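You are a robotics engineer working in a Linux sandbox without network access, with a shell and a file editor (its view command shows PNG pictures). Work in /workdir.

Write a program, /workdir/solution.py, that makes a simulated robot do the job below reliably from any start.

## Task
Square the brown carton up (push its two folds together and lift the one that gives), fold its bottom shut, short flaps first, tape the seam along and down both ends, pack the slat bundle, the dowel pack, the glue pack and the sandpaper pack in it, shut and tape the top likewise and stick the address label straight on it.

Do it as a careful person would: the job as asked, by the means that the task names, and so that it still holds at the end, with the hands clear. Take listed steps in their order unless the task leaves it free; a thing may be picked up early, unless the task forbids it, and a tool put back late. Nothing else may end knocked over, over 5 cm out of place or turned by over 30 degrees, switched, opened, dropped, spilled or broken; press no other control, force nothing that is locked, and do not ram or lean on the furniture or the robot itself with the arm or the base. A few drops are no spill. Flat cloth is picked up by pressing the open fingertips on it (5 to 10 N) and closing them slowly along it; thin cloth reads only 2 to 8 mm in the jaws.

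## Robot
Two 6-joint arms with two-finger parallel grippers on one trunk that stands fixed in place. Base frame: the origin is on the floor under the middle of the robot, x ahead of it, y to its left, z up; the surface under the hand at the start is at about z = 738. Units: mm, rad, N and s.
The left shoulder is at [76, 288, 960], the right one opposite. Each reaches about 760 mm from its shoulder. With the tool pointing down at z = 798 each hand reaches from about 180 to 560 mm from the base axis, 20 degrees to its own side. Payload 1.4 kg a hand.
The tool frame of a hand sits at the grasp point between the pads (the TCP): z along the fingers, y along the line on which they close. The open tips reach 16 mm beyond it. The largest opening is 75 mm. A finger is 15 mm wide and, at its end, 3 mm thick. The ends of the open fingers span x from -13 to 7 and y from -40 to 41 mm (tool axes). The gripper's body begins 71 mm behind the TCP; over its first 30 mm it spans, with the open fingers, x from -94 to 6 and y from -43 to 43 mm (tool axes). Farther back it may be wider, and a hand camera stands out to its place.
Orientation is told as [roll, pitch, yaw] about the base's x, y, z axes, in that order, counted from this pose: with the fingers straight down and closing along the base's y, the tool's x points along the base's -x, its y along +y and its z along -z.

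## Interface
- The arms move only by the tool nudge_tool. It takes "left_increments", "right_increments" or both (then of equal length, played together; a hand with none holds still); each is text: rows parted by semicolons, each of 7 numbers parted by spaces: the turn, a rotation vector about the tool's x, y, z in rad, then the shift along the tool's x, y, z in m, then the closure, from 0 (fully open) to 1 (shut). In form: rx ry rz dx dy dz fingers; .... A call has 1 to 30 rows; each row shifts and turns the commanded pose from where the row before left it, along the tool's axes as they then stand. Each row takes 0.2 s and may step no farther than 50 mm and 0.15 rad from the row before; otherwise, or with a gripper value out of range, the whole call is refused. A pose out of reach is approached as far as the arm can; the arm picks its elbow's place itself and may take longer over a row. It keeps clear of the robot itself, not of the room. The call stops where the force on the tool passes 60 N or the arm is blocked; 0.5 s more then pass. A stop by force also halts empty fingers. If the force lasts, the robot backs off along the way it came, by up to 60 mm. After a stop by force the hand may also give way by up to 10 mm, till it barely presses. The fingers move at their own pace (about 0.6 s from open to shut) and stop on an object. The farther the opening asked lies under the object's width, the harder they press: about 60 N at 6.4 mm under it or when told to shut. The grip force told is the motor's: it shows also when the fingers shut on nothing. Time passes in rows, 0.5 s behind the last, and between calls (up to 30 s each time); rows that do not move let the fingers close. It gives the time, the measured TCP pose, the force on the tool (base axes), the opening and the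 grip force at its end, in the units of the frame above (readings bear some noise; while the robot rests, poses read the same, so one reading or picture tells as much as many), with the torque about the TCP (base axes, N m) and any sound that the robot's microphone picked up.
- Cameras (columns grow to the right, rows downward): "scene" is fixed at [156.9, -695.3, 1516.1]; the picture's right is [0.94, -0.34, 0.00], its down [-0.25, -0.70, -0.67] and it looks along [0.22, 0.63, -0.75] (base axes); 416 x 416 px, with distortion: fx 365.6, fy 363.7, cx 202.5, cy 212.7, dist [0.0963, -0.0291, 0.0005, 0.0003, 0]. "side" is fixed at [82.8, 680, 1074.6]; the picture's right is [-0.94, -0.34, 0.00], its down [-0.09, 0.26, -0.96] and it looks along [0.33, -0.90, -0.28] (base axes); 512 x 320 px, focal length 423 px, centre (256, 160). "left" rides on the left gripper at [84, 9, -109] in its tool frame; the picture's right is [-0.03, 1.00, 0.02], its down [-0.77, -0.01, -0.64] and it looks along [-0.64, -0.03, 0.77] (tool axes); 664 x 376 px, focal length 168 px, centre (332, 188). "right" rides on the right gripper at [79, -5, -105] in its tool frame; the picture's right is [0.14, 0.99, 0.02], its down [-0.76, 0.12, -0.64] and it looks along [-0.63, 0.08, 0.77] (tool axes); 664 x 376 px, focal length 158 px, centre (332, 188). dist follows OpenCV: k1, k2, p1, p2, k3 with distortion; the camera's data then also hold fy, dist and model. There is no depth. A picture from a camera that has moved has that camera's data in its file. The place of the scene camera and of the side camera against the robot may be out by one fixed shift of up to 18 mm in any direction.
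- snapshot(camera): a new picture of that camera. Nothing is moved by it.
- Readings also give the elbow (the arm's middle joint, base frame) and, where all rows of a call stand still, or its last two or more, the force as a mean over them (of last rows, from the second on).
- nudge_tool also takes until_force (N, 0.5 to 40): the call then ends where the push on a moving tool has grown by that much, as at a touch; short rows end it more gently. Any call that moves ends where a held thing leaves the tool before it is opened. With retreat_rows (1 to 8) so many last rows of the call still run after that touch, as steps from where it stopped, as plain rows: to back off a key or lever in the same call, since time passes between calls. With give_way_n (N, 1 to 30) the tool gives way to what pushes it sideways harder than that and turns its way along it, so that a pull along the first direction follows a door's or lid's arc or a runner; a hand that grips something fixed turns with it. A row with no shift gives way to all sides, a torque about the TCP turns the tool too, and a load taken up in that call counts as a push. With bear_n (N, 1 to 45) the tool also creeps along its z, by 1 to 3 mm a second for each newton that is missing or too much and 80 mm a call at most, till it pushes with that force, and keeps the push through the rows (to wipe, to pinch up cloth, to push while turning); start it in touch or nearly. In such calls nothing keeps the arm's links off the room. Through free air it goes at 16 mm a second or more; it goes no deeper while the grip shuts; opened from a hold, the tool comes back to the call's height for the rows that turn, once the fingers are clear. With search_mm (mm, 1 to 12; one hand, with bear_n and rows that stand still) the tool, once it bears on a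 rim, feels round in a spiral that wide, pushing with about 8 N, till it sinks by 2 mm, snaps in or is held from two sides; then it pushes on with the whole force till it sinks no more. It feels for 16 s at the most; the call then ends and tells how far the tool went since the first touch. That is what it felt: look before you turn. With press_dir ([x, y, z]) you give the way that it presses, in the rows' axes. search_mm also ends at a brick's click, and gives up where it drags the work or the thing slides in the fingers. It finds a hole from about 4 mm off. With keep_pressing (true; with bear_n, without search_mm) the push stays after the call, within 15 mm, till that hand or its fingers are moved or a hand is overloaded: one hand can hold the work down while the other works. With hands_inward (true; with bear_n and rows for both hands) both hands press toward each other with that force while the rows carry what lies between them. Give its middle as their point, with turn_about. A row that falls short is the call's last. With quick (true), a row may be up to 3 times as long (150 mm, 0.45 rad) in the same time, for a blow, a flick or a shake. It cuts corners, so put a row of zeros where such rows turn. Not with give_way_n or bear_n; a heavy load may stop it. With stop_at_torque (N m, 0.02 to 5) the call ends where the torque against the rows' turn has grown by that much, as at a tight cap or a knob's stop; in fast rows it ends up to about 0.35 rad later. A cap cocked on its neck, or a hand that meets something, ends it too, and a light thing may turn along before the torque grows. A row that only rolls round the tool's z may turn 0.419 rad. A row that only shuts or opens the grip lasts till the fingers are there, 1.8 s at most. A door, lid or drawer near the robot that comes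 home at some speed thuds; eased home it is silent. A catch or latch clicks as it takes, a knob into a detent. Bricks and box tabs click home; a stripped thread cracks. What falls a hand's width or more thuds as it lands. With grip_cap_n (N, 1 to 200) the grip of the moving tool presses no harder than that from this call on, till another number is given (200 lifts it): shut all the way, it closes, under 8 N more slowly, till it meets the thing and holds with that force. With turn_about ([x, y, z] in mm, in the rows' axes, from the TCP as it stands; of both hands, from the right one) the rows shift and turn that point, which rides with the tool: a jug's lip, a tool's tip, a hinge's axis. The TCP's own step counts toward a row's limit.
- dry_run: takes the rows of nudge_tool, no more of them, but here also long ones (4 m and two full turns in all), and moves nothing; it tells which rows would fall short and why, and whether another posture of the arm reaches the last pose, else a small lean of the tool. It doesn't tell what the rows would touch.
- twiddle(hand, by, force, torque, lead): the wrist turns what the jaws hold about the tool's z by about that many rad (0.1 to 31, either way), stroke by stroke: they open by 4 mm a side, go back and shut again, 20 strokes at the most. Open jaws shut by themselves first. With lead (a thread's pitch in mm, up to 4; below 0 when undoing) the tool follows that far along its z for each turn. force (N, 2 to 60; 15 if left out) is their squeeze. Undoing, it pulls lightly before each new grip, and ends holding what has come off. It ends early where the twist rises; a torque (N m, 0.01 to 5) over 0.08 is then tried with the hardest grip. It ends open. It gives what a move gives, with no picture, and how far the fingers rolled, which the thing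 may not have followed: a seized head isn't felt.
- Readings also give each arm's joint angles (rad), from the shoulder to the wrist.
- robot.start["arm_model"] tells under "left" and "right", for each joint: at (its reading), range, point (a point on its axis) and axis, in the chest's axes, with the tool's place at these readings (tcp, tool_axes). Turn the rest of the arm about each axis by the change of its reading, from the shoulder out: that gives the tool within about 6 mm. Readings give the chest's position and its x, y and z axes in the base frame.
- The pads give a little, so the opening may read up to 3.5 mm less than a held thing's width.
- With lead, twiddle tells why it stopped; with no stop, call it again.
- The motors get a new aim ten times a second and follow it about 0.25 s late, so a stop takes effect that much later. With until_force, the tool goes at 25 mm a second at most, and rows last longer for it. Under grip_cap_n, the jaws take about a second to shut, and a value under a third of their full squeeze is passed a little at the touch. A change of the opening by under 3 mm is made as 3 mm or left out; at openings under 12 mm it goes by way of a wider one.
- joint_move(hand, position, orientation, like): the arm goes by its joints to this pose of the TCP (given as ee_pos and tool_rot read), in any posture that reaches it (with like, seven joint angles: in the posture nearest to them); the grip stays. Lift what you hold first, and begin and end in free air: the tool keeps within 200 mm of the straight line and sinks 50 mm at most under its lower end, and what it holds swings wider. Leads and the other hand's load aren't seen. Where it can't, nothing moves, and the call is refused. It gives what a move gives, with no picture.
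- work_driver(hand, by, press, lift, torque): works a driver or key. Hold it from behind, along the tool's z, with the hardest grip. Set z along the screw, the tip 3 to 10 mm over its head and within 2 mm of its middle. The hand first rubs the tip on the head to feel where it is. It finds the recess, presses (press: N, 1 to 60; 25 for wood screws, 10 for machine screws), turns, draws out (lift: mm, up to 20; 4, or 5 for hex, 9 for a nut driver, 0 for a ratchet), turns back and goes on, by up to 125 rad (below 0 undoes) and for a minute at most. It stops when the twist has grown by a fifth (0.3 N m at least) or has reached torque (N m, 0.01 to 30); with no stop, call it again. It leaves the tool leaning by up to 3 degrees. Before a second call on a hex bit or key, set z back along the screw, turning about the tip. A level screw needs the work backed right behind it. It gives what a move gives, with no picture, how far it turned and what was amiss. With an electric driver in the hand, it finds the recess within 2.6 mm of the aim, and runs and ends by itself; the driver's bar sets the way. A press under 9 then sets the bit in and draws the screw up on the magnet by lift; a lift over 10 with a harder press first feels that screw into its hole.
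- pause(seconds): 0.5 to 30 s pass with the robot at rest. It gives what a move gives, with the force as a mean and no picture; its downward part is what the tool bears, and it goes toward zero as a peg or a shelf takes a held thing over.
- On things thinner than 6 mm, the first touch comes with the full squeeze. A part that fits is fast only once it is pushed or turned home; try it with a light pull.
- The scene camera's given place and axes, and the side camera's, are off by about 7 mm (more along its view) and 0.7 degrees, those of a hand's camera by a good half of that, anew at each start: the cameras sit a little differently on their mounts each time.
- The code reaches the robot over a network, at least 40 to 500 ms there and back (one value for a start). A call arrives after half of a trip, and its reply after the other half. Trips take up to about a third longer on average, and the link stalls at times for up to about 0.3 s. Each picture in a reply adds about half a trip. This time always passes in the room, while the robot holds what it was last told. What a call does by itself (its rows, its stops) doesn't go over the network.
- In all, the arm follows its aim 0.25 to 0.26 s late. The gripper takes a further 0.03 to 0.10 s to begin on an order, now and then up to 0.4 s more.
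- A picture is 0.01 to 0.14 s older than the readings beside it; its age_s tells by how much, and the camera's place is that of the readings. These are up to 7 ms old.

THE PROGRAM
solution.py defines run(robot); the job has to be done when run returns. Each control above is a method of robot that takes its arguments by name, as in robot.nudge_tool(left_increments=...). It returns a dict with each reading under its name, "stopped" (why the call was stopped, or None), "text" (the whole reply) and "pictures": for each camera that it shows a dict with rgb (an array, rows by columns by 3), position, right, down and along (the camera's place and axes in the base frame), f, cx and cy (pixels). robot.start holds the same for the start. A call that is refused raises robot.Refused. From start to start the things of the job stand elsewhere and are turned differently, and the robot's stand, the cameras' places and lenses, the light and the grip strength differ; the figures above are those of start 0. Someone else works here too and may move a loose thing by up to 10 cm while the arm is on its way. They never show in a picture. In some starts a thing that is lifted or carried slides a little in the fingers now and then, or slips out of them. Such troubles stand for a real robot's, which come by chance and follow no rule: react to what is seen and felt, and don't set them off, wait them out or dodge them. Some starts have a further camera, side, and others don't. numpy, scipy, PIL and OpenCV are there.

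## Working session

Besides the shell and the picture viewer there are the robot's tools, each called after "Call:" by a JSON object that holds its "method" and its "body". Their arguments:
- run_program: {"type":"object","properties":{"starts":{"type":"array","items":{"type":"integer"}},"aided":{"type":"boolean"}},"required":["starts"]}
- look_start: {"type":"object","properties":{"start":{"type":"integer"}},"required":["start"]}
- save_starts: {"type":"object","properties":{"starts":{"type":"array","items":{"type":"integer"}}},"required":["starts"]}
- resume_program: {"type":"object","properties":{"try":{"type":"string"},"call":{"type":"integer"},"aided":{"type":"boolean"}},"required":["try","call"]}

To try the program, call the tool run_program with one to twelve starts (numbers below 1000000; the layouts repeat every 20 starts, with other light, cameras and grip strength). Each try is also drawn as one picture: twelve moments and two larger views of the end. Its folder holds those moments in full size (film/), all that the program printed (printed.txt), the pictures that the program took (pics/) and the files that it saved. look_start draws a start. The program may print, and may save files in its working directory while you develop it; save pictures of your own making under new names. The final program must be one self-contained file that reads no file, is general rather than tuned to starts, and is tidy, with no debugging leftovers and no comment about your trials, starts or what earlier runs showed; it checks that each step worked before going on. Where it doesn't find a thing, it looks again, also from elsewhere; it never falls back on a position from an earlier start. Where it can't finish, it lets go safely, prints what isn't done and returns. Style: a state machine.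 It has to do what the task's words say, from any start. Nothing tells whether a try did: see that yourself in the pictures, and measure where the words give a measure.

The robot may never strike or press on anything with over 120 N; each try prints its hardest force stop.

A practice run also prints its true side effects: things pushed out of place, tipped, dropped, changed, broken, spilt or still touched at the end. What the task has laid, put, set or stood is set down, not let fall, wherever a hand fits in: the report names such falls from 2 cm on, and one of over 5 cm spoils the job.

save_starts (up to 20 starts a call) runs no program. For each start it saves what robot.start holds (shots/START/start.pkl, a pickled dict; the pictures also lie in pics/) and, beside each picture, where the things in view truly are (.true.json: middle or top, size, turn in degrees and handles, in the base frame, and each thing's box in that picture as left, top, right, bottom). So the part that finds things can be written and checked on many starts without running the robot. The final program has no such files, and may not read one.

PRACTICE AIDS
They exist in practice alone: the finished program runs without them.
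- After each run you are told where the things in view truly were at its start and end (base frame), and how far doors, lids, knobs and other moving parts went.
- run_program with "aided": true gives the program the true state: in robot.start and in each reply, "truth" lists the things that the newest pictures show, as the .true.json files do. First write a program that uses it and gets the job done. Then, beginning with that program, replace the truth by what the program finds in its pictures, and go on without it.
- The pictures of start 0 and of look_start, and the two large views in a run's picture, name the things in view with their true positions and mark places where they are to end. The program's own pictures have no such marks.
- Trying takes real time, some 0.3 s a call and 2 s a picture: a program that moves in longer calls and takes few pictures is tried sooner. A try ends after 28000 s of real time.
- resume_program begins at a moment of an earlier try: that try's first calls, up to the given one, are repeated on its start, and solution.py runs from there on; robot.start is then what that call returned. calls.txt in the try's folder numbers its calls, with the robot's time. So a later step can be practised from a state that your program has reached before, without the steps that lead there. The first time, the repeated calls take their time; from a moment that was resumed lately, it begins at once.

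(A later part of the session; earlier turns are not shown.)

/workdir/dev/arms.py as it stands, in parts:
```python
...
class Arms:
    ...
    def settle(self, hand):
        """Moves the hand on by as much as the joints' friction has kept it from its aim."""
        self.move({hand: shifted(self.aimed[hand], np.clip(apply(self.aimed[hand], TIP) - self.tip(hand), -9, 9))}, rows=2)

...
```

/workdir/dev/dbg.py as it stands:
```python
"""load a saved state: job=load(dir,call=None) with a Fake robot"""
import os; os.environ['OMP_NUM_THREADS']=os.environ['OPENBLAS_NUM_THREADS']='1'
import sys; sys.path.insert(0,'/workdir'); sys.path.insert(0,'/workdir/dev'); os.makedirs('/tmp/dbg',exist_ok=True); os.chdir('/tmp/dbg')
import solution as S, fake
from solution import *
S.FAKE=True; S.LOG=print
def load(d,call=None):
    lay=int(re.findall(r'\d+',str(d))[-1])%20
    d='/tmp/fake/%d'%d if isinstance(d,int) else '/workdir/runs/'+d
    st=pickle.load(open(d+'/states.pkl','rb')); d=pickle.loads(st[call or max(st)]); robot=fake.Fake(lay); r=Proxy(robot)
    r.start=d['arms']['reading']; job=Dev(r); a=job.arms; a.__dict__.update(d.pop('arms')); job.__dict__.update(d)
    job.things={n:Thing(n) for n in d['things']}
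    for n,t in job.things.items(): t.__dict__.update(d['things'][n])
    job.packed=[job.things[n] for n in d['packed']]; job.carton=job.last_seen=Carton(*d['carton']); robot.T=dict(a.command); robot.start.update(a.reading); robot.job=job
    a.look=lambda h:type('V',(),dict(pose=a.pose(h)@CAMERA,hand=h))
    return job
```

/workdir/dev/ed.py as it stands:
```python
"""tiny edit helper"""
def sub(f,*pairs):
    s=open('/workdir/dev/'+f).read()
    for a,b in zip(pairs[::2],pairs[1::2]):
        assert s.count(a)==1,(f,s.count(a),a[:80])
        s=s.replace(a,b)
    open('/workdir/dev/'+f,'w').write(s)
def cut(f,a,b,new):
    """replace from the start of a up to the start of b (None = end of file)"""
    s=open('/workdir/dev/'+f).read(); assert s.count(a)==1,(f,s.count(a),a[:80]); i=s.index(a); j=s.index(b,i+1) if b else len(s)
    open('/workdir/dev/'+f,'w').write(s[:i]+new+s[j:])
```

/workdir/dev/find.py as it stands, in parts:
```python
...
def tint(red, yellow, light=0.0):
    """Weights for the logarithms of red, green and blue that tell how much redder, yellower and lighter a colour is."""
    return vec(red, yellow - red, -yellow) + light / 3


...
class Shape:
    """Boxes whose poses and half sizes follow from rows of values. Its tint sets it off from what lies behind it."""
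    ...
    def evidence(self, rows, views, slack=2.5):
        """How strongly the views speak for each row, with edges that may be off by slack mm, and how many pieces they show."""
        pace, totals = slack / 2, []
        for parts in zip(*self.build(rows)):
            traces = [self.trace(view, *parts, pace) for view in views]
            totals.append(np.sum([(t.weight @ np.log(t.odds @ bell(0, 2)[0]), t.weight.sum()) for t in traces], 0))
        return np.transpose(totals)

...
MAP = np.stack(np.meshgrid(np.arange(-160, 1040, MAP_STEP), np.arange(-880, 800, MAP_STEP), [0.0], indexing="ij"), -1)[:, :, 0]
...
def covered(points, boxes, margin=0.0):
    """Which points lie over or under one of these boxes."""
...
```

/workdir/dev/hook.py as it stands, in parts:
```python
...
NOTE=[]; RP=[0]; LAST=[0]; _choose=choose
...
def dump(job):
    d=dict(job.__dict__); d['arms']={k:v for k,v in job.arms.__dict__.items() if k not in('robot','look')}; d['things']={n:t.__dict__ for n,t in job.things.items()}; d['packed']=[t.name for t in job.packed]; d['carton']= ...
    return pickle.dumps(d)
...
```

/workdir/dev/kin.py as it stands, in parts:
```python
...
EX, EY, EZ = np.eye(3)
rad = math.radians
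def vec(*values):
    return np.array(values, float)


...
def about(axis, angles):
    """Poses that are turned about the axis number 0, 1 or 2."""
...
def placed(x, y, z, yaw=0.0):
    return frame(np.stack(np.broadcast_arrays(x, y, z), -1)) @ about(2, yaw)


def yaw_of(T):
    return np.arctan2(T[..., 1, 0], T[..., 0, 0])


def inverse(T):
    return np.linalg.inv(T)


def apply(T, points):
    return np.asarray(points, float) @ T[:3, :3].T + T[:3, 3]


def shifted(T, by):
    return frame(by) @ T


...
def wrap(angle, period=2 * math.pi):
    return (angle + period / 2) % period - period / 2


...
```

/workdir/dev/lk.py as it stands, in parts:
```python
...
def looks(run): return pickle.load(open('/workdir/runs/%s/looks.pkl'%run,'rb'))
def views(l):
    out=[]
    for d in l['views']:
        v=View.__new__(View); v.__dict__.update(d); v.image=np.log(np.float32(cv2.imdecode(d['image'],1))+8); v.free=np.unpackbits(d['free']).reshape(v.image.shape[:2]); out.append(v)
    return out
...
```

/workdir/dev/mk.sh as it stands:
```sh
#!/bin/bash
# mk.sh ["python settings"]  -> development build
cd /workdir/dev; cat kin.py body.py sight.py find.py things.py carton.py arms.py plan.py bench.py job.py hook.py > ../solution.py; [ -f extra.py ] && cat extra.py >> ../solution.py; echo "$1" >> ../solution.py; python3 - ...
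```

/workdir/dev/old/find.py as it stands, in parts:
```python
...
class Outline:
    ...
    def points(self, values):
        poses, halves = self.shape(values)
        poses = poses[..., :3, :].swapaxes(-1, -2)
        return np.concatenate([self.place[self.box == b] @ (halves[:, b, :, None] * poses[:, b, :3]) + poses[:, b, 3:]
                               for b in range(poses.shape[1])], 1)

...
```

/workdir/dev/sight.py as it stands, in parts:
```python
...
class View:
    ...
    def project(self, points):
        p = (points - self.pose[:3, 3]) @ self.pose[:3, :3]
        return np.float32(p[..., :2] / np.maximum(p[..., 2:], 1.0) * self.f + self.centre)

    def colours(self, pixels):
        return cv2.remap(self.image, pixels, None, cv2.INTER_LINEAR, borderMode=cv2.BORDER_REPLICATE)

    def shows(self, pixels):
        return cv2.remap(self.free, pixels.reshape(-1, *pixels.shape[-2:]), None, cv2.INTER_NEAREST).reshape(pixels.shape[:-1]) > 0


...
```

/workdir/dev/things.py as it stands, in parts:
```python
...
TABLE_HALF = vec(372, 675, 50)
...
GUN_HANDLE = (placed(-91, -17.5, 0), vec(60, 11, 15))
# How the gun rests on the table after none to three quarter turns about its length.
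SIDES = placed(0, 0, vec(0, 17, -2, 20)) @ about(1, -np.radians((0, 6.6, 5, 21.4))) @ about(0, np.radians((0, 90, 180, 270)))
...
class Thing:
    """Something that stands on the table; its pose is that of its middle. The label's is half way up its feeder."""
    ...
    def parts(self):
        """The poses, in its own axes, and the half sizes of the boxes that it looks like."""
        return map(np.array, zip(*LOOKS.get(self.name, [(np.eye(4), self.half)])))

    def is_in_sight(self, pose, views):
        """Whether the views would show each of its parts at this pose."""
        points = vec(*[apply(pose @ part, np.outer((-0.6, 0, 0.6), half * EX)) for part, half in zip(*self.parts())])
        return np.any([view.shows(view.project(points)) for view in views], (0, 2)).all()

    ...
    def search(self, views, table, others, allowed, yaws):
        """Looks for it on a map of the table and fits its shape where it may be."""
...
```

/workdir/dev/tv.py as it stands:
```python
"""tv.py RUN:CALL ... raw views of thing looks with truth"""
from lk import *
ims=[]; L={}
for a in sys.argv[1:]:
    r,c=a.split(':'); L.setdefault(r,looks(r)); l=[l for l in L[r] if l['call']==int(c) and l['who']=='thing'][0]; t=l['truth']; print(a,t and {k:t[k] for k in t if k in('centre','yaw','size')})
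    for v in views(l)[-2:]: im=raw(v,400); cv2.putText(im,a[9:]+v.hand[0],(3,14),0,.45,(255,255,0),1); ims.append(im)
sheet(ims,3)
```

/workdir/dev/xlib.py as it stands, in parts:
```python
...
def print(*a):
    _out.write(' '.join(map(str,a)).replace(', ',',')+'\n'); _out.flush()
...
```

```bash
cd /workdir/dev; python3 tv.py 099_start224:1055 099_start224:1103 099_start224:1124; sed -n 483,512p ../runs/099_start224/out.txt | grep -v "inspect\|peek\|=="| cut -c1-110; sed -n 29,175p things.py
```

```text
099_start224:1055 {'centre': [529.0, -317.0, 803.0], 'size': [307.0, 125.0, 58.0], 'yaw': 111.0}
099_start224:1103 {'centre': [529.0, -317.0, 803.0], 'size': [307.0, 125.0, 58.0], 'yaw': 111.0}
099_start224:1124 {'centre': [529.0, -317.0, 803.0], 'size': [307.0, 125.0, 58.0], 'yaw': 111.0}
   1139 see tape  2 False (424 -94 y-20) d0 fit 0.00/0.79
   1144 see tape  2 False (424 -94 y-20) d0 fit -0.02/0.79
   1149 see tape  2 True (528 -318 y117) d522 fit 0.65/0.79
   1149 plan turn the tape gun over 38 r az-64 tilt18 cam[-4 9 -3]
   1152 see tape  1 True (530 -320 y111) d14 err [1 -3 0] fit 0.52/0.79
   >> 1155 stopped in row 10 (right hand): the held thing left the tool; the commanded pose is now the measure
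TROUBLE 1155 ready_gun the move ended early: stopped in row 10 (right hand): the held thing left the tool; the
   1166 see tape  2 False (538 -324 y111) d0 err [-48 -37 26] fit 0.22/0.79
   1170 see tape  2 False (538 -324 y111) d0 err [-48 -37 26] fit 0.00/0.79
   1175 see tape  2 True (582 -286 y87) d139 err [-4 1 2] fit 0.66/0.79
   1179 see tape  2 True (582 -288 y86) d15 err [-4 -1 1] fit 0.75/0.79
   1179 plan move the tape gun 108 r az-72 tilt56 cam[2 6 -8]
   1182 see tape  1 True (585 -287 y85) d4 err [-1 0 0] fit 0.81/0.79
   1195 see tape  2 True (442 -337 y85) d5 err [-2 0 -1] fit 0.76/0.79
   1195 plan tape the seam 18 l az-71 tilt36 cam[-3 8 -6] r az19 tilt80 cam[-2 -1 -10]
   1198 see tape  1 False (443 -320 y87) d20 err [-1 17 1] fit 0.40/0.79
   1202 see tape  2 True (442 -336 y86) d2 err [-2 1 -0] fit 0.67/0.79
TROUBLE 1202 tape the tape gun has moved 18 pick>check_on
   1212 see tape  2 True (442 -335 y86) d1 err [-2 2 -0] fit 0.70/0.79
def side_of(pose):
    return round(2 * math.atan2(pose[2, 1], pose[2, 2]) / math.pi) % 4


def label_plates(rows):
    """The label with its end bent up, for rows of x, y, z, yaw, roll, pitch and bend."""
    x, y, z, yaw, roll, pitch, bend = rows.T
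    crease = placed(x, y, z, yaw) @ about(1, pitch) @ about(0, roll) @ placed(-19, 0, 0)
    return (np.stack([crease @ placed(38, 0, 0), crease @ about(1, bend) @ placed(-19, 0, 0)], 1),
            np.tile(vec((38, 38, 0.2), (19, 38, 0.2)), (len(rows), 1, 1)))


BENT_LABEL = Shape(label_plates, np.zeros(7), KINDS["label"][2][0][1], 10, False)


def find_table(views, height):
    """The table as a box. Its edges are lines at its height on which the views agree."""
    slopes, count = 0.0, 1.0
    for view in views:
        pixels = view.project(MAP + (0, 0, height))
        seen = cv2.erode(np.uint8(view.shows(pixels)), np.ones((7, 7)))[..., None, None]
        slopes, count = slopes + seen * np.stack(np.gradient(cv2.GaussianBlur(view.colours(pixels), (0, 0), 1.5), axis=(0, 1)), -1), count + seen

    def best_place(yaw):
        axes = about(2, yaw)[:2, :2]
        steep = np.linalg.norm(slopes.reshape(-1, 3, 2) @ axes, axis=1)
        votes, places = np.maximum(steep - 2 * steep[:, ::-1], 0) / (steep.sum(1, keepdims=True) + 0.02), MAP[..., :2].reshape(-1, 2) @ axes
        score, middle = 0.0, []
        for axis, middles in enumerate((np.arange(380, 720, 4), np.arange(-300, 200, 4))):
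            counts, bins = np.histogram(places[:, axis], 600, (-1200, 1200), weights=votes[:, axis])
            lines = np.convolve(counts, (-1, -1, -1, -1, 0, 1, 2, 2, 2, 1, 0, -1, -1, -1, -1), "same")
            both = sum(np.interp(middles + s * TABLE_HALF[axis], bins[1:] - 2, lines) for s in (1, -1))
            score, middle = score + both.max(), middle + [middles[both.argmax()]]
        return score, *(axes @ middle), height, yaw

    guesses = [place[1:] for place in sorted(map(best_place, np.radians(range(-45, 46))))[-12:]]
    top = Shape(lambda rows: (placed(*rows.T)[:, None], np.tile(TABLE_HALF * (1, 1, 0.01), (len(rows), 1, 1))), guesses[0], (0, 0, 0), 40, False)
    rows = [top.settle(guess, (15, 15, 0, 0.02), views, (5, 2.5)) for guess in guesses]
    return placed(*rows[top.evidence(rows, views, 6.0)[0].argmax()]) @ placed(0, 0, -TABLE_HALF[2])


class Thing:
    """Something that stands on the table; its pose is that of its middle. The label's is half way up its feeder."""

    def __init__(self, name):
        self.name, self.half, self.tint = name, vec(*KINDS[name][0]), KINDS[name][2][0][1]
        self.pose, self.home, self.clarity = None, None, 0.0

    def boxes(self, pose=None):
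        pose = self.pose if pose is None else pose
        return [Solid(pose @ part, half) for part, half in BULK.get(self.name, [(np.eye(4), self.half)])]

    def parts(self):
        """The poses, in its own axes, and the half sizes of the boxes that it looks like."""
        return map(np.array, zip(*LOOKS.get(self.name, [(np.eye(4), self.half)])))

    def is_in_sight(self, pose, views):
        """Whether the views would show each of its parts at this pose."""
        points = vec(*[apply(pose @ part, np.outer((-0.6, 0, 0.6), half * EX)) for part, half in zip(*self.parts())])
        return np.any([view.shows(view.project(points)) for view in views], (0, 2)).all()

    def fit(self, views, height, x, y, yaw, resting=SIDES[0]):
        """Fits its shape near a place, and at first sight its size too; gives its pose, half sizes and how well it fits."""
        size, guess, (parts, halves) = self.half.max(), (x, y, height, yaw, 1), self.parts()
        boxes = lambda rows: (placed(*rows[:, :2].T, rows[:, 2] + rows[:, 4] * self.half[2], rows[:, 3])[:, None] @ resting @ parts,
                              rows[:, None, 4:] * halves)
        shape = Shape(boxes, guess, self.tint, 10 if size < 200 else 16, self.name in PACKS)
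        spread = 8 + size / 12, 8 + size / 12, 1.5, 0.03 + 10 / size, 0 if self.clarity else KINDS[self.name][1]
        values = shape.settle(guess, spread, views, (4.5, 3, 2, 1.4, 1))
        x, y, _, yaw, scale = values
        total, seen = shape.evidence([values], views, 3.0)[:, 0]
        return placed(x, y, height + scale * self.half[2], yaw) @ resting, scale * self.half, total / (seen + 8) * (abs(scale - 1) < 0.12)

    def resting(self, height):
        """Its tilt, and how far it is raised over a table of this height."""
        return inverse(placed(*self.pose[:2, 3], height + self.half[2], yaw_of(self.pose))) @ self.pose

    def fit_propped(self, views, pose):
        """Fits the tape gun near a pose at any tilt and height, for it may have come to stand on its roll or lean on something."""
        (parts, halves), spine = self.parts(), placed(35, 9, 0, rad(12))
        poses = lambda rows: shifted(pose @ spine @ about(2, rows[:, 5]) @ about(1, rows[:, 4]) @ about(0, rows[:, 3]) @ inverse(spine), rows[:, :3])
        guesses = [vec(0, 0, up, rad(roll), 0, 0) for up in (0, 20) for roll in range(0, 360, 30)]
        shape = Shape(lambda rows: (poses(rows)[:, None] @ parts, np.tile(halves, (len(rows), 1, 1))), guesses[0], self.tint, 10, False)
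        rows = np.array([shape.settle(guess, (18, 18, 18, 0.25, 0.25, 0.25), views, (6, 4.5, 3, 2, 1.4, 1)) for guess in guesses])
        total, seen = shape.evidence(rows, views, 3.0)
        return max(zip(poses(rows), total / (seen + 8)), key=lambda found: found[1])

    def search(self, views, table, others, allowed, yaws):
        """Looks for it on a map of the table and fits its shape where it may be."""
        height = table[2, 3] + TABLE_HALF[2]
        colours, seen = colour_map(views, height + self.half[2] * (2 if self.name == "label" else 1.3))
        valid = seen & covered(MAP, [(table, TABLE_HALF)], -4) & ~covered(MAP, others, 8)
        plans, found = [{"tape gun": LOOKS["tape gun"], "leaflet": [LEAFLET_FOOT]}.get(self.name, [(np.eye(4), self.half)])], []
        if self.name == "tape gun" and self.home is not None:
            plans += [[(resting @ GUN_HANDLE[0], GUN_HANDLE[1])] for resting in SIDES[1:]]
        for (top_tint, self.tint), (side, plan) in itertools.product(KINDS[self.name][2], enumerate(plans)):
            for *place, contrast in itertools.islice(spots(plan, colours @ top_tint, valid, allowed, yaws), 5):
                pose, _, fit = self.fit(views, height, *place, SIDES[side])
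                if not covered(pose[:3, 3], others) and self.is_in_sight(pose, views):
                    found.append((fit * (contrast if len(plans) == 1 else 1), self.tint, pose))
        if not found:
            return None, self.half, 0.0
        NOTE.append(found)
        _, self.tint, pose = max(found, key=lambda f: f[0])
        return self.fit(views, height, *pose[:2, 3], yaw_of(pose), SIDES[side_of(pose)])
```

View /workdir/pics/z.png

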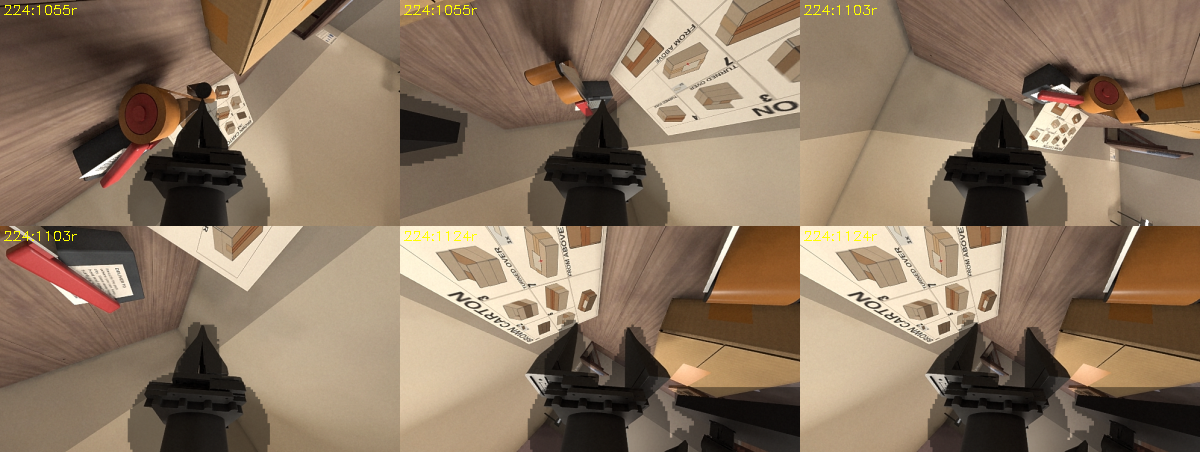

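```bash
cd /workdir/dev; cat find.py; cat lk.py | cut -c1-220; sed -n 1,62p sight.py; sed -n '/def let_go/,$p' job.py
```

```text
# ---------------------------------------------------------------- fitting shapes made of boxes to pictures
def first_hit(eye, rays, poses, halves):
    """How many of its own lengths each ray goes before it meets a box."""
    start = np.einsum("ba,bac->bc", eye - poses[:, :3, 3], poses[:, :3, :3])[:, None]
    slowness = 1 / (rays @ poses[:, :3, :3] + 1e-9)
    middle, span = -start * slowness, halves[:, None] * np.abs(slowness)
    near, far = (middle - span).max(-1), (middle + span).min(-1)
    return np.where((near < far) & (far > 0), near, np.inf).min(0)


def edge_points(halves, spacing):
    """Points along the edges of boxes: the box, the edge's axis and the place in half sizes."""
    rows = np.array([(box, axis, *np.roll(((2 * k + 1) / n - 1, u, v), axis))
                     for (box, axis), n in np.ndenumerate(np.int32(2 * halves / spacing + 0.5))
                     for k in range(n) for u in (-1, 1) for v in (-1, 1)])
    return rows[:, 0].astype(int), rows[:, 1].astype(int), rows[:, 2:]


def tint(red, yellow, light=0.0):
    """Weights for the logarithms of red, green and blue that tell how much redder, yellower and lighter a colour is."""
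    return vec(red, yellow - red, -yellow) + light / 3


OFFSETS = np.arange(-16, 17)
VIEW_PLAY = 2.0                         # mm by which a view may be out of place


def bell(shifts, width):
    return np.exp(-0.5 * ((OFFSETS - np.reshape(shifts, (-1, 1))) / width) ** 2) / (math.sqrt(2 * math.pi) * width)


class Trace(NamedTuple):
    """The pieces of a shape's edges that a view shows, and the odds that each lies so many paces across its way."""
    pieces: np.ndarray
    across: np.ndarray = np.zeros((0, 3))
    weight: np.ndarray = np.zeros(0)
    odds: np.ndarray = np.zeros((0, len(OFFSETS)))


class Shape:
    """Boxes whose poses and half sizes follow from rows of values. Its tint sets it off from what lies behind it."""

    def __init__(self, boxes, example, tint, spacing, inner_edges):
        self.boxes, self.tint, self.spacing, self.inner_edges = boxes, np.float32(tint), spacing, inner_edges
        self.box, self.axis, self.place = edge_points(boxes(np.array([example]))[1][0], spacing)

    def build(self, rows):
        """For each row, the boxes' poses and half sizes and the middles of the pieces of their edges."""
        poses, halves = self.boxes(np.array(rows))
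        own = poses[:, self.box]
        return poses, halves, np.einsum("npab,npb->npa", own[..., :3, :3], self.place * halves[:, self.box]) + own[..., :3, 3]

    def trace(self, view, poses, halves, points, pace):
        eye = view.pose[:3, 3]
        hit = lambda places: first_hit(eye, places - eye, poses, halves)
        ways = poses[self.box, :3, self.axis]
        distance = np.linalg.norm(points - eye, axis=1, keepdims=True)
        across = np.cross((points - eye) / distance, ways)
        weight = np.linalg.norm(across, axis=1, keepdims=True)
        across /= weight
        pieces = np.flatnonzero(view.shows(view.project(points)))
        pieces = pieces[hit(points[pieces]) > 0.998]
        rim = sum(s * np.isfinite(hit(points[pieces] + 4 * s * across[pieces])) for s in (1, -1))
        if not self.inner_edges:
            outer = (rim != 0) & np.isinf(hit(points[pieces] - rim[:, None] * across[pieces]))
            pieces, rim = pieces[outer], rim[outer]
        if not len(pieces):
            return Trace(pieces)
        points, ways, distance, across, weight = (a[pieces] for a in (points, ways, distance, across, weight))
        middle, sights, rim = view.project(points)[:, None], (points - eye) / distance, rim[:, None]
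        along, aside = (view.project(points + way)[:, None] - middle for way in (ways, across))
        pixels = middle + np.float32(pace * np.arange(-18, 19))[:, None] * aside
        colours = sum(view.colours(pixels + k * self.spacing / 4.6 * along) for k in range(-2, 3)) / 5
        grey, tint = colours.mean(-1), colours @ self.tint
        edge = (np.tanh(4 * np.abs(grey[:, 3:-1] - grey[:, 1:-3]))
                + np.tanh(rim * (tint[:, 4:] + tint[:, 3:-1] - tint[:, 1:-3] - tint[:, :-4]))).clip(0) ** 2
        missing = np.where(rim, 0.2, 0.6)
        # Pieces that lie over one another in the picture share their weight.
        overlap = ((1 - np.abs(across @ sights.T) * distance / 9).clip(0) * (across @ across.T) ** 8
                   * (1 - cdist(sights, sights) * distance / (self.spacing * weight + 1)).clip(0))
        return Trace(pieces, across, weight[:, 0] / overlap.sum(1), missing + (1 - missing) * edge / (edge.mean(1, keepdims=True) + 0.01))

    def evidence(self, rows, views, slack=2.5):
        """How strongly the views speak for each row, with edges that may be off by slack mm, and how many pieces they show."""
        pace, totals = slack / 2, []
        for parts in zip(*self.build(rows)):
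            traces = [self.trace(view, *parts, pace) for view in views]
            totals.append(np.sum([(t.weight @ np.log(t.odds @ bell(0, 2)[0]), t.weight.sum()) for t in traces], 0))
        return np.transpose(totals)

    def settle(self, values, spread, views, paces=(3, 1.7, 1)):
        """Draws the edges onto those in the views, and gives the values that do so."""
        count = len(values)
        values, spread, x = np.array(values), np.array(spread), np.zeros(count + 3 * len(views))
        for pace in paces:
            poses, halves, points = self.build(values + spread * (x[:count] + 0.01 * np.eye(count + 1, count, -1)))
            traces = [self.trace(view, poses[0], halves[0], points[0], pace) for view in views]
            slopes = np.vstack([np.c_[np.einsum("kpa,pa->pk", points[1:, t.pieces] - points[0, t.pieces], t.across) / 0.01,
                                      np.kron(own, VIEW_PLAY * t.across)] for t, own in zip(traces, np.eye(len(views)))]) / pace
            odds, weight, first = np.vstack([t.odds for t in traces]), 0.4 * np.hstack([t.weight for t in traces]), x.copy()
            for width in np.geomspace(3.5, 1.6, 10):
                shifts = slopes @ (x - first)
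                shares, misses = (odds - 0.1) * bell(shifts, width), (OFFSETS - shifts[:, None]) / width
                total = shares.sum(1) + 0.1
                pull = (shares * misses).sum(1) / total
                firmness = np.clip(1 + pull ** 2 - ((shares * misses ** 2).sum(1) + 0.1) / total, 0.25, 1)
                x += np.linalg.solve(slopes.T * (weight * firmness) @ slopes / width ** 2 + np.eye(len(x)), slopes.T @ (weight * pull) / width - x)
        return values + spread * x[:count]


MAP_STEP = 4.0
MAP = np.stack(np.meshgrid(np.arange(-160, 1040, MAP_STEP), np.arange(-880, 800, MAP_STEP), [0.0], indexing="ij"), -1)[:, :, 0]


def colour_map(views, height):
    """The colours on a level plane, mostly from the views that look down most steeply, and where any view sees it."""
    total, weights, points = 0.0, 0.0, MAP + (0, 0, height)
    for view in views:
        pixels = view.project(points)
        weight = view.shows(pixels) * ((view.pose[2, 3] - height) ** 2 / ((points - view.pose[:3, 3]) ** 2).sum(-1)) ** 4
        total, weights = total + weight[..., None] * view.colours(pixels), weights + weight
    return np.float32(total / (weights[..., None] + 1e-12)), weights > 1e-5


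def covered(points, boxes, margin=0.0):
    """Which points lie over or under one of these boxes."""
    inside = np.zeros(points.shape[:-1], bool)
    for pose, half in boxes:
        level = about(2, yaw_of(pose))[:3, :2]
        inside |= (np.abs((points - pose[:3, 3]) @ level) < half @ np.abs(pose[:3, :3].T @ level) + margin).all(-1)
    return inside


def spots(boxes, image, valid, allowed, yaws):
    """Where (x, y, yaw) the plan of some boxes stands out from what lies round it, and by how much; the best first."""
    size = int(max(np.linalg.norm(np.abs(pose[:2, 3]) + half[:2]) for pose, half in boxes) / MAP_STEP) + 8
    patch = MAP[:2 * size + 1, :2 * size + 1] - MAP[size, size]
    layers, scores = np.float32(np.dstack([image * valid, image * image * valid, valid])), []
    for yaw in yaws:
        turned, parts = [(about(2, yaw) @ pose, half) for pose, half in boxes], []
        for kernel in (covered(patch, turned, -2), covered(patch, turned, 20) & ~covered(patch, turned, 4)):
            first, second, share = cv2.split(cv2.filter2D(layers, -1, np.float32(kernel / kernel.sum()), borderType=cv2.BORDER_CONSTANT))
            share = np.maximum(share, 1e-3)
            parts.append((first / share, np.sqrt(np.abs(second / share - (first / share) ** 2)), share))
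        (inside, uneven, inside_share), (ring, _, ring_share) = parts
        scores.append(np.where(allowed & (inside_share > 0.5) & (ring_share > 0.3), (inside - ring - 0.5 * uneven) * inside_share, -1))
    score, best = np.max(scores, 0), np.argmax(scores, 0)
    least = max(0.3 * score.max(), 0.03)
    while score.max() > least:
        at = np.unravel_index(score.argmax(), score.shape)
        yield (*MAP[at][:2], yaws[best[at]], score[at])
        score[np.linalg.norm(MAP - MAP[at], axis=-1) < 45] = -1
"""looks loader: L=looks('051_start0'); views(l); crop(); sheet()"""
from dbg import *
import glob
def looks(run): return pickle.load(open('/workdir/runs/%s/looks.pkl'%run,'rb'))
def views(l):
    out=[]
    for d in l['views']:
        v=View.__new__(View); v.__dict__.update(d); v.image=np.log(np.float32(cv2.imdecode(d['image'],1))+8); v.free=np.unpackbits(d['free']).reshape(v.image.shape[:2]); out.append(v)
    return out
def stack(boxes): return np.array([b[0] for b in boxes]),np.array([b[1] for b in boxes])
def crop(v,c,r,sets=(),n=330,text=''):
    c=np.asarray(c,float); eye=v.pose[:3,3]; R=aim(c-eye,EZ); g=np.linspace(-r,r,n); X,Y=np.meshgrid(g,g); px=v.project(c+X[...,None]*R[:,1]-Y[...,None]*R[:,0])
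    im=np.ascontiguousarray(np.uint8(255*(np.clip(np.exp(v.colours(px))-8,0,255)/255*(.5+.5*v.shows(px))[...,None])**.8))
    for boxes,col in sets:
        poses,halves=stack(boxes)
        b,_,u=edge_points(halves,r/20); P=np.einsum('nab,nb->na',poses[b,:3,:3],halves[b]*u)+poses[b,:3,3]; P=P[first_hit(eye,P-eye,poses,halves)>.998]
        d=(P-eye)@R; d=d[d[:,2]>1]; d=d[:,:2]/d[:,2:]*np.linalg.norm(c-eye)/r*(n-1)/2
        for a,bb in d[np.abs(d).max(1)<n/2-1]: im[int(n/2-a),int(n/2+bb)]=col
    cv2.putText(im,text,(3,14),0,.45,(255,255,0),1); return im
def raw(v,w=500): return cv2.resize(np.uint8((np.exp(v.image)-7.9)*(.6+.4*v.free[...,None])),(w,w*376//664),interpolation=cv2.INTER_AREA)
def sheet(ims,cols=4):
    ims=list(ims); ims+=[0*ims[0]]*(-len(ims)%cols); cv2.imwrite('/workdir/pics/z.png',np.vstack([np.hstack(ims[i:i+cols]) for i in range(0,len(ims),cols)])[...,::-1])


# ---------------------------------------------------------------- the arms' and cameras' errors
JOINT_FLEX = np.radians([0, 0.05, 0.04, 0.4, 0.95, 0.7])      # per N m of the arm's own weight
ERROR_SPREAD = np.r_[np.radians([0.5, 0.6, 0.5, 2.5, 2, 2.5]), [3] * 3, [0.005] * 3, [1.5] * 3]
WRIST_PLAY = rad(0.3)                   # by which each single view may be turned besides
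MIDDLE_POSTURE = vec(0, 0.42, 2.0, 0.72, 1.57, 0)


def error_modes(hand):
    """Errors of the joints, of the camera's place and turn, and of the arm's foot. They cancel at the tool in mid reach."""
    modes = np.diag(ERROR_SPREAD)
    modes[12:, :6] = -1000 * jacobian(hand, MIDDLE_POSTURE, (0, 0, 0))[:3] * ERROR_SPREAD[:6]
    return modes


def weight_torques(q):
    def energy(q):
        heights = np.r_[arm_points("right", q)[:, 2], apply(tool_pose("right", q), (-35, 0, -110))[2]]
        return 9.81e-3 * heights @ (0.6, 1.05, 0.675, 0.585, 0.75)
    return (energy(q) - np.array([energy(q + 1e-4 * e) for e in np.eye(6)])) / 1e-4


def sag(q, allowed_for=weight_torques(MIDDLE_POSTURE)):
    """How far the links bend under their weight, unseen by the motors."""
    return JOINT_FLEX * (weight_torques(q) - allowed_for)


class View:
    """A picture from a hand's camera. Its colours are logarithms, so that shade leaves their differences alone."""

    def __init__(self, hand, picture, tool, joints, openings):
        self.hand, self.image, self.f = hand, np.log(np.float32(picture["rgb"]) + 8), picture["f"]
        self.centre = vec(picture["cx"], picture["cy"]) - 0.5
        axes = Rotation.from_matrix(np.column_stack([picture[k] for k in ("right", "down", "along")])).as_matrix()
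        self.mount = inverse(tool) @ frame(picture["position"], axes)
        self.joints, self.openings = joints, openings

    def pose_with(self, errors):
        e = errors[self.hand]
        return frame(e[12:]) @ tool_pose(self.hand, self.joints[self.hand] + e[:6]) @ self.mount @ frame(e[6:9], from_rotvec(e[9:12]))

    def place(self, errors, carried={}):
        """Sets the camera's true pose and marks the pixels that the robot doesn't hide."""
        self.pose = self.pose_with(errors)
        balls = np.vstack([arm_balls(h, self.joints[h] + errors[h][:6], self.openings[h] + 16, carried.get(h, NO_BALLS))[0]
                           + (*errors[h][12:], 0) for h in HANDS])
        rows, columns = self.image.shape[:2]
        rays = self.rays(np.stack(np.meshgrid(np.arange(1.5, columns, 4), np.arange(1.5, rows, 4)), -1))
        rays /= np.linalg.norm(rays, axis=-1, keepdims=True)
        toward = apply(inverse(self.pose), balls[:, :3])
        distance = np.linalg.norm(toward, axis=1)
        radius = balls[:, 3] + 3 + 0.03 * distance
        clear = distance > radius + 25
        hidden = (rays @ toward[clear].T > np.sqrt(distance[clear] ** 2 - radius[clear] ** 2)).any(-1)
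        if self.pose[2, 3] > 900 or self.pose[0, 3] > 170:
            plate = first_hit(self.pose[:3, 3], rays.reshape(-1, 3) @ self.pose[:3, :3].T, frame([(0, 0, 825)]), vec((170, 445, 65)))
            hidden |= np.isfinite(plate).reshape(hidden.shape)
        self.free = cv2.resize(np.uint8(~hidden), (columns, rows), interpolation=cv2.INTER_NEAREST)
        return self

    def rays(self, pixels):
    def let_go(self):
        """Puts down what the hands hold and draws them back."""
        arms = self.arms
        for hand in HANDS:
            if hand in self.held and not self.holds(hand):
                thing, grip = self.held[hand]
                fallen = arms.pose(hand) @ inverse(grip)
                thing.pose = placed(*fallen[:2, 3], self.floor + thing.half[2], yaw_of(fallen))
                self.lost.append(thing)
                self.forget_load(hand)
            if hand not in self.held and arms.opening[hand] < 25 and arms.width(hand) > 1:
                arms.move({hand: arms.pose(hand)}, step=15)
                arms.grip(hand, min(arms.width(hand) + 25, WIDEST))
        for hand in HANDS:
            self.back_off(hand)
        for hand, (thing, grip) in list(self.held.items()):
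            self.go({hand: shifted(thing.pose @ grip, 60 * EZ)})
            self.put_down(hand, thing.pose)

    def has_fallen_in(self, pack):
        """A pack that was lost over the carton is in it, unless it is seen beside it."""
        over_carton = lambda margin: covered(pack.pose[:3, 3], [self.footprint(self.carton, margin)])
        return over_carton(25) and (not self.see_thing(pack, self.views_of(pack.pose[:3, 3], HANDS * 2), 250) or over_carton(0))

    def recover(self):
        """Lets go, looks how things stand now, and takes up the step that was broken off."""
        if not self.carton:
            return self.interrupted
        if self.label_laid:
            self.interrupted = self.pin_label
            self.free_label()
        self.let_go()
        self.inspect()
        while self.lost:
            thing = self.lost[-1]
            if self.interrupted == self.pack and self.has_fallen_in(thing):
                self.packed.append(thing)
            else:
                self.examine(thing)
            self.lost.pop()
        return {self.fold_short: self.stand_up, self.fold_long: self.stand_up, self.tape: self.ready_gun,
                self.pin_label: self.press_label}.get(self.interrupted, self.interrupted)

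    def give_up(self):
        steps = (("squaring the carton", bool(self.carton) and abs(self.carton.shear) < rad(25)),
                 ("shutting and taping its bottom", self.strips >= 2), ("packing it", len(self.packed) == len(PACKS)),
                 ("shutting and taping its top", self.strips >= 4), ("sticking the label on", self.label_stuck))
        print("Not done:", ", ".join(name for name, done in steps if not done) or "the last check")
        if self.carton:
            with contextlib.suppress(Trouble):
                self.let_go()
            with contextlib.suppress(Trouble):
                self.withdraw()

    def withdraw(self):
        self.go({hand: tool_pose(hand, HOME) for hand in HANDS})

    def advance(self, state):
        """Runs a state and gives the next one; None at the end."""
        name = state.__name__
        self.visits[name] += 1
        if self.visits[name] > MOST_VISITS.get(name, 20) or self.setbacks[name] >= MOST_SETBACKS:
            return self.give_up
        try:
            following = state()
        except (Trouble, ValueError, IndexError) as trouble:
            print(f"{name.replace('_', ' ')}: {trouble}")
            TROUBLE(self, name, trouble)
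            self.setbacks[name] += 0.3 if isinstance(trouble, Moved) else 1
            if state != self.recover:
                self.interrupted = state
                self.mishaps += [] if isinstance(trouble, Moved) else [dict(self.arms.aimed)]
            return self.recover
        self.setbacks[name] = 0
        if state == self.interrupted:
            self.mishaps = []
        return following


def run(robot):
    job = Job(robot)
    state = job.survey
    while state:
        state = job.advance(state)
```

```bash
cd /workdir/dev; cat > gc.py <<'E'
from lk import *
out=[]
for d in sorted(glob.glob('/workdir/runs/0[789]*_start*')):
    if not os.path.exists(d+'/looks.pkl') or not os.path.exists(d+'/states.pkl'): continue
    txt=open(d+'/out.txt').read()
    if not re.search(r'TROUBLE \d+ (tape|ready_gun|return_gun) .*(left the tool|slipped|isn.t in)|gun over',txt): continue
    run=d.split('/')[-1]
    try: st=pickle.load(open(d+'/states.pkl','rb')); L=looks(run)
    except Exception as e: continue
    for l in L:
        if l['who']!='thing' or l['name']!='tape gun' or len(l['views'])<2: continue
        ks=[k for k in st if k<=l['call']]
        if not ks: continue
        s=pickle.loads(st[max(ks)]); t=l['truth']
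        m=re.search(r' %d see tape  2 (\w+) .*? d(\d+) (?:err \[(.*?)\] )?fit (\S+)/(\S+)'%l['call'],txt)
        if not m: continue
        up=t and t['centre'][2]-s['floor']
        if t is None or abs(up-29)>5 or m[1]=='False' or int(m[2])>60 or float(m[4])<.7*float(m[5]):
            out.append(dict(l,run=run,floor=s['floor'],table=s['table'],carton=s['carton'],things={n:(v['pose'],v['half']) for n,v in s['things'].items()},clarity=float(m[5]),old=(m[1],float(m[4]),m[3]),up=up))
pickle.dump(out,open('/tmp/guns.pkl','wb')); print(len(out),Counter(o['run'] for o in out))
print(sorted(round(o['up']) for o in out if o['up']))
E
python3 gc.py; sed -n 62,85p sight.py
```

```text
127 Counter({'091_start195': 28, '099_start224': 21, '079_start10': 15, '079_start18': 15, '079_start12': 12, '081_start12': 6, '071_start86': 4, '074_start118': 4, '073_start118': 3, '077_start118': 3, '081_start3': 2, '095_start209': 2, '099_start218': 2, '071_start89': 1, '076_start118': 1, '076_start15': 1, '076_start6': 1, '083_start128': 1, '091_start190': 1, '091_start198': 1, '092_start195': 1, '095_start214': 1, '099_start221': 1})
[27, 27, 27, 27, 27, 27, 27, 28, 28, 28, 28, 28, 29, 29, 29, 29, 29, 29, 29, 29, 29, 29, 29, 29, 29, 29, 29, 29, 29, 29, 29, 29, 29, 29, 29, 29, 29, 29, 29, 29, 29, 29, 29, 29, 30, 30, 30, 31, 31, 31, 31, 31, 31, 31, 31, 31, 31, 31, 31, 31, 31, 31, 44, 44, 48, 48, 49, 50, 50, 50, 50, 50, 50, 50, 50, 50, 64, 64, 64, 64, 64, 64, 64, 64, 64, 64, 64, 64, 64, 64, 64, 64, 64, 64, 64, 64, 64, 64, 64, 64, 64, 64, 64, 64, 64, 65, 65, 65, 65, 65, 65, 65, 65]
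    def rays(self, pixels):
        return np.concatenate([(pixels - self.centre) / self.f, np.ones(pixels.shape[:-1] + (1,))], -1)

    def project(self, points):
        p = (points - self.pose[:3, 3]) @ self.pose[:3, :3]
        return np.float32(p[..., :2] / np.maximum(p[..., 2:], 1.0) * self.f + self.centre)

    def colours(self, pixels):
        return cv2.remap(self.image, pixels, None, cv2.INTER_LINEAR, borderMode=cv2.BORDER_REPLICATE)

    def shows(self, pixels):
        return cv2.remap(self.free, pixels.reshape(-1, *pixels.shape[-2:]), None, cv2.INTER_NEAREST).reshape(pixels.shape[:-1]) > 0


PLAN_STEP, PLAN_CORNER = 1.5, vec(100, -700)


def plan_points(pixels, height):
    """Places of pixels (column, row) of the plan, the table as seen from above."""
    xy = PLAN_CORNER + PLAN_STEP * pixels[..., ::-1]
    return np.concatenate([xy, np.full(xy.shape[:-1] + (1,), float(height))], -1)


def plan_of(view, height):
```

```bash
cd /workdir/dev; cp things.py things_099.bak; python3 - <<'E'
from ed import *
sub('things.py','''    def search(self, views, table, others, allowed, yaws):''','''    def search_fallen(self, views, height, allowed):
        """Looks for the tape gun at any tilt and height, along the lines in space on which the views show its red handle and then its roll."""
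        def agreement(points, hue):
            pixels = [view.project(points.reshape(len(points), -1, 3)) for view in views]
            return np.min([np.where(view.shows(p), np.clip(2 * (view.colours(p) @ hue - np.median(view.image @ hue)) - 0.4, 0, 1), 0.4)
                           for view, p in zip(views, pixels)], 0).reshape(points.shape[:-1]) * np.any([view.shows(p) for view, p in zip(views, pixels)], 0).reshape(points.shape[:-1])

        places = MAP[::3, ::3, None] + np.arange(height + 15, height + 140, 12)[:, None] * EZ
        redness = (agreement(places, RED) * allowed[::3, ::3, None]).ravel()
        places = places.reshape(-1, 3)[np.argsort(0.1 * np.random.default_rng(0).random(len(redness)) - redness)[:400]]
        turns = (about(2, np.radians(range(0, 360, 10)))[:, None] @ about(1, np.radians(range(-40, 41, 10)))).reshape(-1, 4, 4)
        along = lambda *distances: places[:, None, None] + turns[:, None, :3, 0] * vec(*distances)[:, None]
        scores = agreement(along(-80, -50, -25, 0, 25, 50), RED) @ (-1, 1, 1, 1, 1, 1) + agreement(along(90, 125, 160), ORANGE).sum(-1)
        place, way = np.unravel_index(scores.argmax(), scores.shape)
        (parts, halves), handle = self.parts(), shifted(turns[way], places[place])
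        poses = lambda rows: shifted(handle @ about(2, rows[:, 5]) @ about(1, rows[:, 4]) @ about(0, rows[:, 3]) @ inverse(GUN_HANDLE[0]), rows[:, :3])
        guesses = [vec(0, 0, 0, rad(roll), 0, 0) for roll in range(0, 360, 20)]
        shape = Shape(lambda rows: (poses(rows)[:, None] @ parts, np.tile(halves, (len(rows), 1, 1))), guesses[0], self.tint, 10, False)
        rows = np.array([shape.settle(guess, (14, 14, 14, 0.25, 0.15, 0.15), views, (6, 4.5, 3, 2, 1.4, 1)) for guess in guesses])
        total, seen = shape.evidence(rows, views, 3.0)
        NOTE.append(scores.max())
        return max(zip(poses(rows), total / (seen + 8)), key=lambda found: found[1])

    def search(self, views, table, others, allowed, yaws):''',
'''# How the gun rests on''','''RED, ORANGE = tint(1, -0.5), tint(0.7, 0.7)
# How the gun rests on''')
E
./mk.sh; cat > ge.py <<'E'
from lk import *
from multiprocessing import Pool
G=pickle.load(open('/tmp/guns.pkl','rb'))
def one(i):
    l=G[i]; g=Thing('tape gun'); g.pose=g.home=l['prior']; g.clarity=l['clarity']; vs=views(l); t=l['truth']; t0=time.process_time()
    pose,fit=g.search_fallen(vs,l['floor'],covered(MAP,[(l['table'],TABLE_HALF)],40))
    err=np.linalg.norm(pose[:3,3]-t['centre']) if t else -1; ey=np.degrees(wrap(yaw_of(pose)-rad(t['yaw']))) if t else 0
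    vis=sum(v.shows(v.project(apply(placed(*t['centre'],rad(t['yaw'])),vec((-120,0,0),(-60,0,0),(35,0,0)))[None])).sum() for v in vs) if t else 0
    return dict(i=i,run=l['run'][:3]+':'+l['run'][9:],call=l['call'],up=l['up'],old=l['old'],fit=fit/l['clarity'],err=err,ey=ey,vis=vis,score=S.NOTE[-1],t=time.process_time()-t0,pose=pose,sight=g.is_in_sight(pose,vs))
if __name__=='__main__':
    R=Pool(2).map(one,range(len(G))); pickle.dump(R,open('/tmp/ge.pkl','wb'))
    good=lambda r:0<=r['err']<14 and abs(r['ey'])<9
    oldgood=lambda r:r['old'][2] and np.abs([float(x) for x in r['old'][2].split()]).max()<11
    print('cpu',np.mean([r['t'] for r in R]),'new good',sum(map(good,R)),'old accepted good',sum(bool(oldgood(r)) and r['old'][0]=='True' for r in R),'old accepted bad',sum(not oldgood(r) and r['old'][0]=='True' for r in R))
    print('good fits',' '.join('%.2f/%.1f'%(r['fit'],r['score']) for r in sorted(R,key=lambda r:r['fit']) if good(r)))
    for r in sorted(R,key=lambda r:-r['fit']):
        if not good(r) and (r['fit']>.35 or r['vis']>=5): print(r['i'],r['run'],r['call'],'up',r['up'] and round(r['up']),'fit %.2f score %.1f err %.0f %.0f vis %d'%(r['fit'],r['score'],r['err'],r['ey'],r['vis']),r['sight'],r['old'])
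E
time python3 ge.py
```

```text
cpu 0.9153556414645669 new good 92 old accepted good 65 old accepted bad 8
good fits 0.39/5.1 0.59/4.9 0.61/4.9 0.62/7.8 0.63/6.4 0.66/7.0 0.67/7.0 0.67/7.7 0.71/4.7 0.75/6.4 0.76/4.7 0.79/6.4 0.80/6.2 0.81/6.8 0.82/5.6 0.83/7.1 0.84/6.3 0.85/7.0 0.85/6.2 0.85/6.1 0.85/6.2 0.85/5.6 0.86/7.6 0.86/6.4 0.87/6.2 0.88/7.9 0.88/5.5 0.89/7.3 0.89/7.3 0.89/4.7 0.89/7.5 0.89/6.8 0.89/7.2 0.90/5.9 0.91/7.6 0.91/7.6 0.91/5.6 0.92/6.5 0.92/6.6 0.93/5.2 0.93/5.9 0.93/6.4 0.93/7.7 0.93/5.4 0.93/7.8 0.93/7.4 0.93/8.0 0.93/7.9 0.94/7.3 0.95/7.8 0.95/7.6 0.95/6.7 0.95/7.3 0.95/7.6 0.95/7.4 0.96/7.8 0.96/7.7 0.96/7.8 0.96/6.1 0.96/7.3 0.97/7.8 0.97/6.0 0.97/6.6 0.98/7.4 0.98/6.9 0.99/6.9 1.00/5.9 1.00/7.2 1.01/7.5 1.01/7.4 1.01/6.1 1.02/6.3 1.02/5.9 1.04/7.8 1.04/6.6 1.05/7.6 1.05/6.2 1.05/7.5 1.05/6.4 1.05/6.0 1.05/6.1 1.06/6.4 1.06/6.7 1.07/5.3 1.07/6.8 1.08/6.3 1.09/3.9 1.09/6.3 1.09/6.8 1.11/8.0 1.12/8.0 1.14/6.4
112 099:224 1076 up None fit 1.00 score 6.8 err -1 0 vis 0 True ('False', -0.03, None)
111 099:224 1072 up 65 fit 0.93 score 6.0 err 28 -3 vis 5 True ('False', -0.03, '171 -210 7')
113 099:224 1081 up 65 fit 0.92 score 5.5 err 32 -2 vis 4 False ('False', -0.11, '171 -210 7')
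114 099:224 1093 up None fit 0.91 score 5.6 err -1 0 vis 0 False ('False', -0.13, None)
13 076:15 137 up None fit 0.87 score 4.3 err -1 0 vis 0 True ('False', -0.1, None)
14 076:6 147 up None fit 0.83 score 4.4 err -1 0 vis 0 True ('False', 0.03, None)
115 099:224 1099 up None fit 0.80 score 6.2 err -1 0 vis 0 True ('False', -0.01, None)
120 099:224 1139 up None fit 0.77 score 3.7 err -1 0 vis 0 True ('False', 0.0, None)
84 091:195 1097 up 64 fit 0.73 score 8.0 err 274 -87 vis 6 True ('False', 0.44, '-6 5 18')
92 091:195 1146 up 64 fit 0.72 score 8.0 err 277 -89 vis 6 True ('False', 0.45, '-5 5 17')
76 091:195 1042 up None fit 0.70 score 8.0 err -1 0 vis 0 True ('False', 0.45, None)
121 099:224 1144 up None fit 0.64 score 3.1 err -1 0 vis 0 False ('False', -0.02, None)
11 074:118 531 up 27 fit 0.64 score 3.2 err 134 -7 vis 2 True ('True', 0.46, '98 -145 3')
109 099:224 1063 up None fit 0.61 score 8.0 err -1 0 vis 0 True ('True', 0.52, None)
72 091:195 1018 up None fit 0.58 score 8.0 err -1 0 vis 0 True ('False', 0.38, None)
110 099:224 1068 up None fit 0.49 score 3.8 err -1 0 vis 0 False ('False', -0.08, None)
99 092:195 1030 up 64 fit 0.49 score 4.9 err 21 -12 vis 3 True ('True', 0.68, '-4 -3 -1')
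122 099:224 1149 up None fit 0.48 score 3.6 err -1 0 vis 0 True ('True', 0.65, None)
16 077:118 174 up 48 fit 0.48 score 3.0 err 69 -100 vis 5 True ('False', 0.01, '-82 -45 17')
68 083:128 997 up 30 fit 0.47 score 4.4 err 185 -157 vis 5 True ('True', 0.81, '-3 -0 0')
10 074:118 497 up None fit 0.46 score 4.4 err -1 0 vis 0 True ('False', -0.17, None)
106 099:224 565 up 29 fit 0.42 score 6.1 err 10 -33 vis 5 True ('True', 0.84, '-3 -1 0')
69 091:190 956 up 28 fit 0.40 score 7.1 err 170 -143 vis 6 True ('True', 0.75, '-4 -1 -1')
60 081:12 119 up 50 fit 0.40 score 5.5 err 72 55 vis 6 True ('False', 0.39, '1 -3 -1')
70 091:195 1006 up 49 fit 0.31 score 4.5 err 71 85 vis 6 True ('False', 0.1, '-71 112 7')
7 073:118 525 up 27 fit 0.26 score 4.3 err 178 -178 vis 5 True ('False', -0.19, '0 102 -29')
124 099:224 1170 up 64 fit 0.24 score 4.0 err 154 -84 vis 5 False ('False', 0.0, '-48 -37 26')
62 081:12 144 up 28 fit 0.20 score 4.9 err 66 13 vis 6 True ('False', 0.14, '-89 10 2')
65 081:12 190 up 30 fit 0.13 score 5.7 err 134 88 vis 6 True ('True', 0.91, '-4 -5 -0')
6 073:118 497 up 27 fit 0.03 score 4.6 err 208 -176 vis 5 True ('False', -0.06, '-15 90 -32')
real	1m0.946s
user	1m55.482s
sys	0m2.977s
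```

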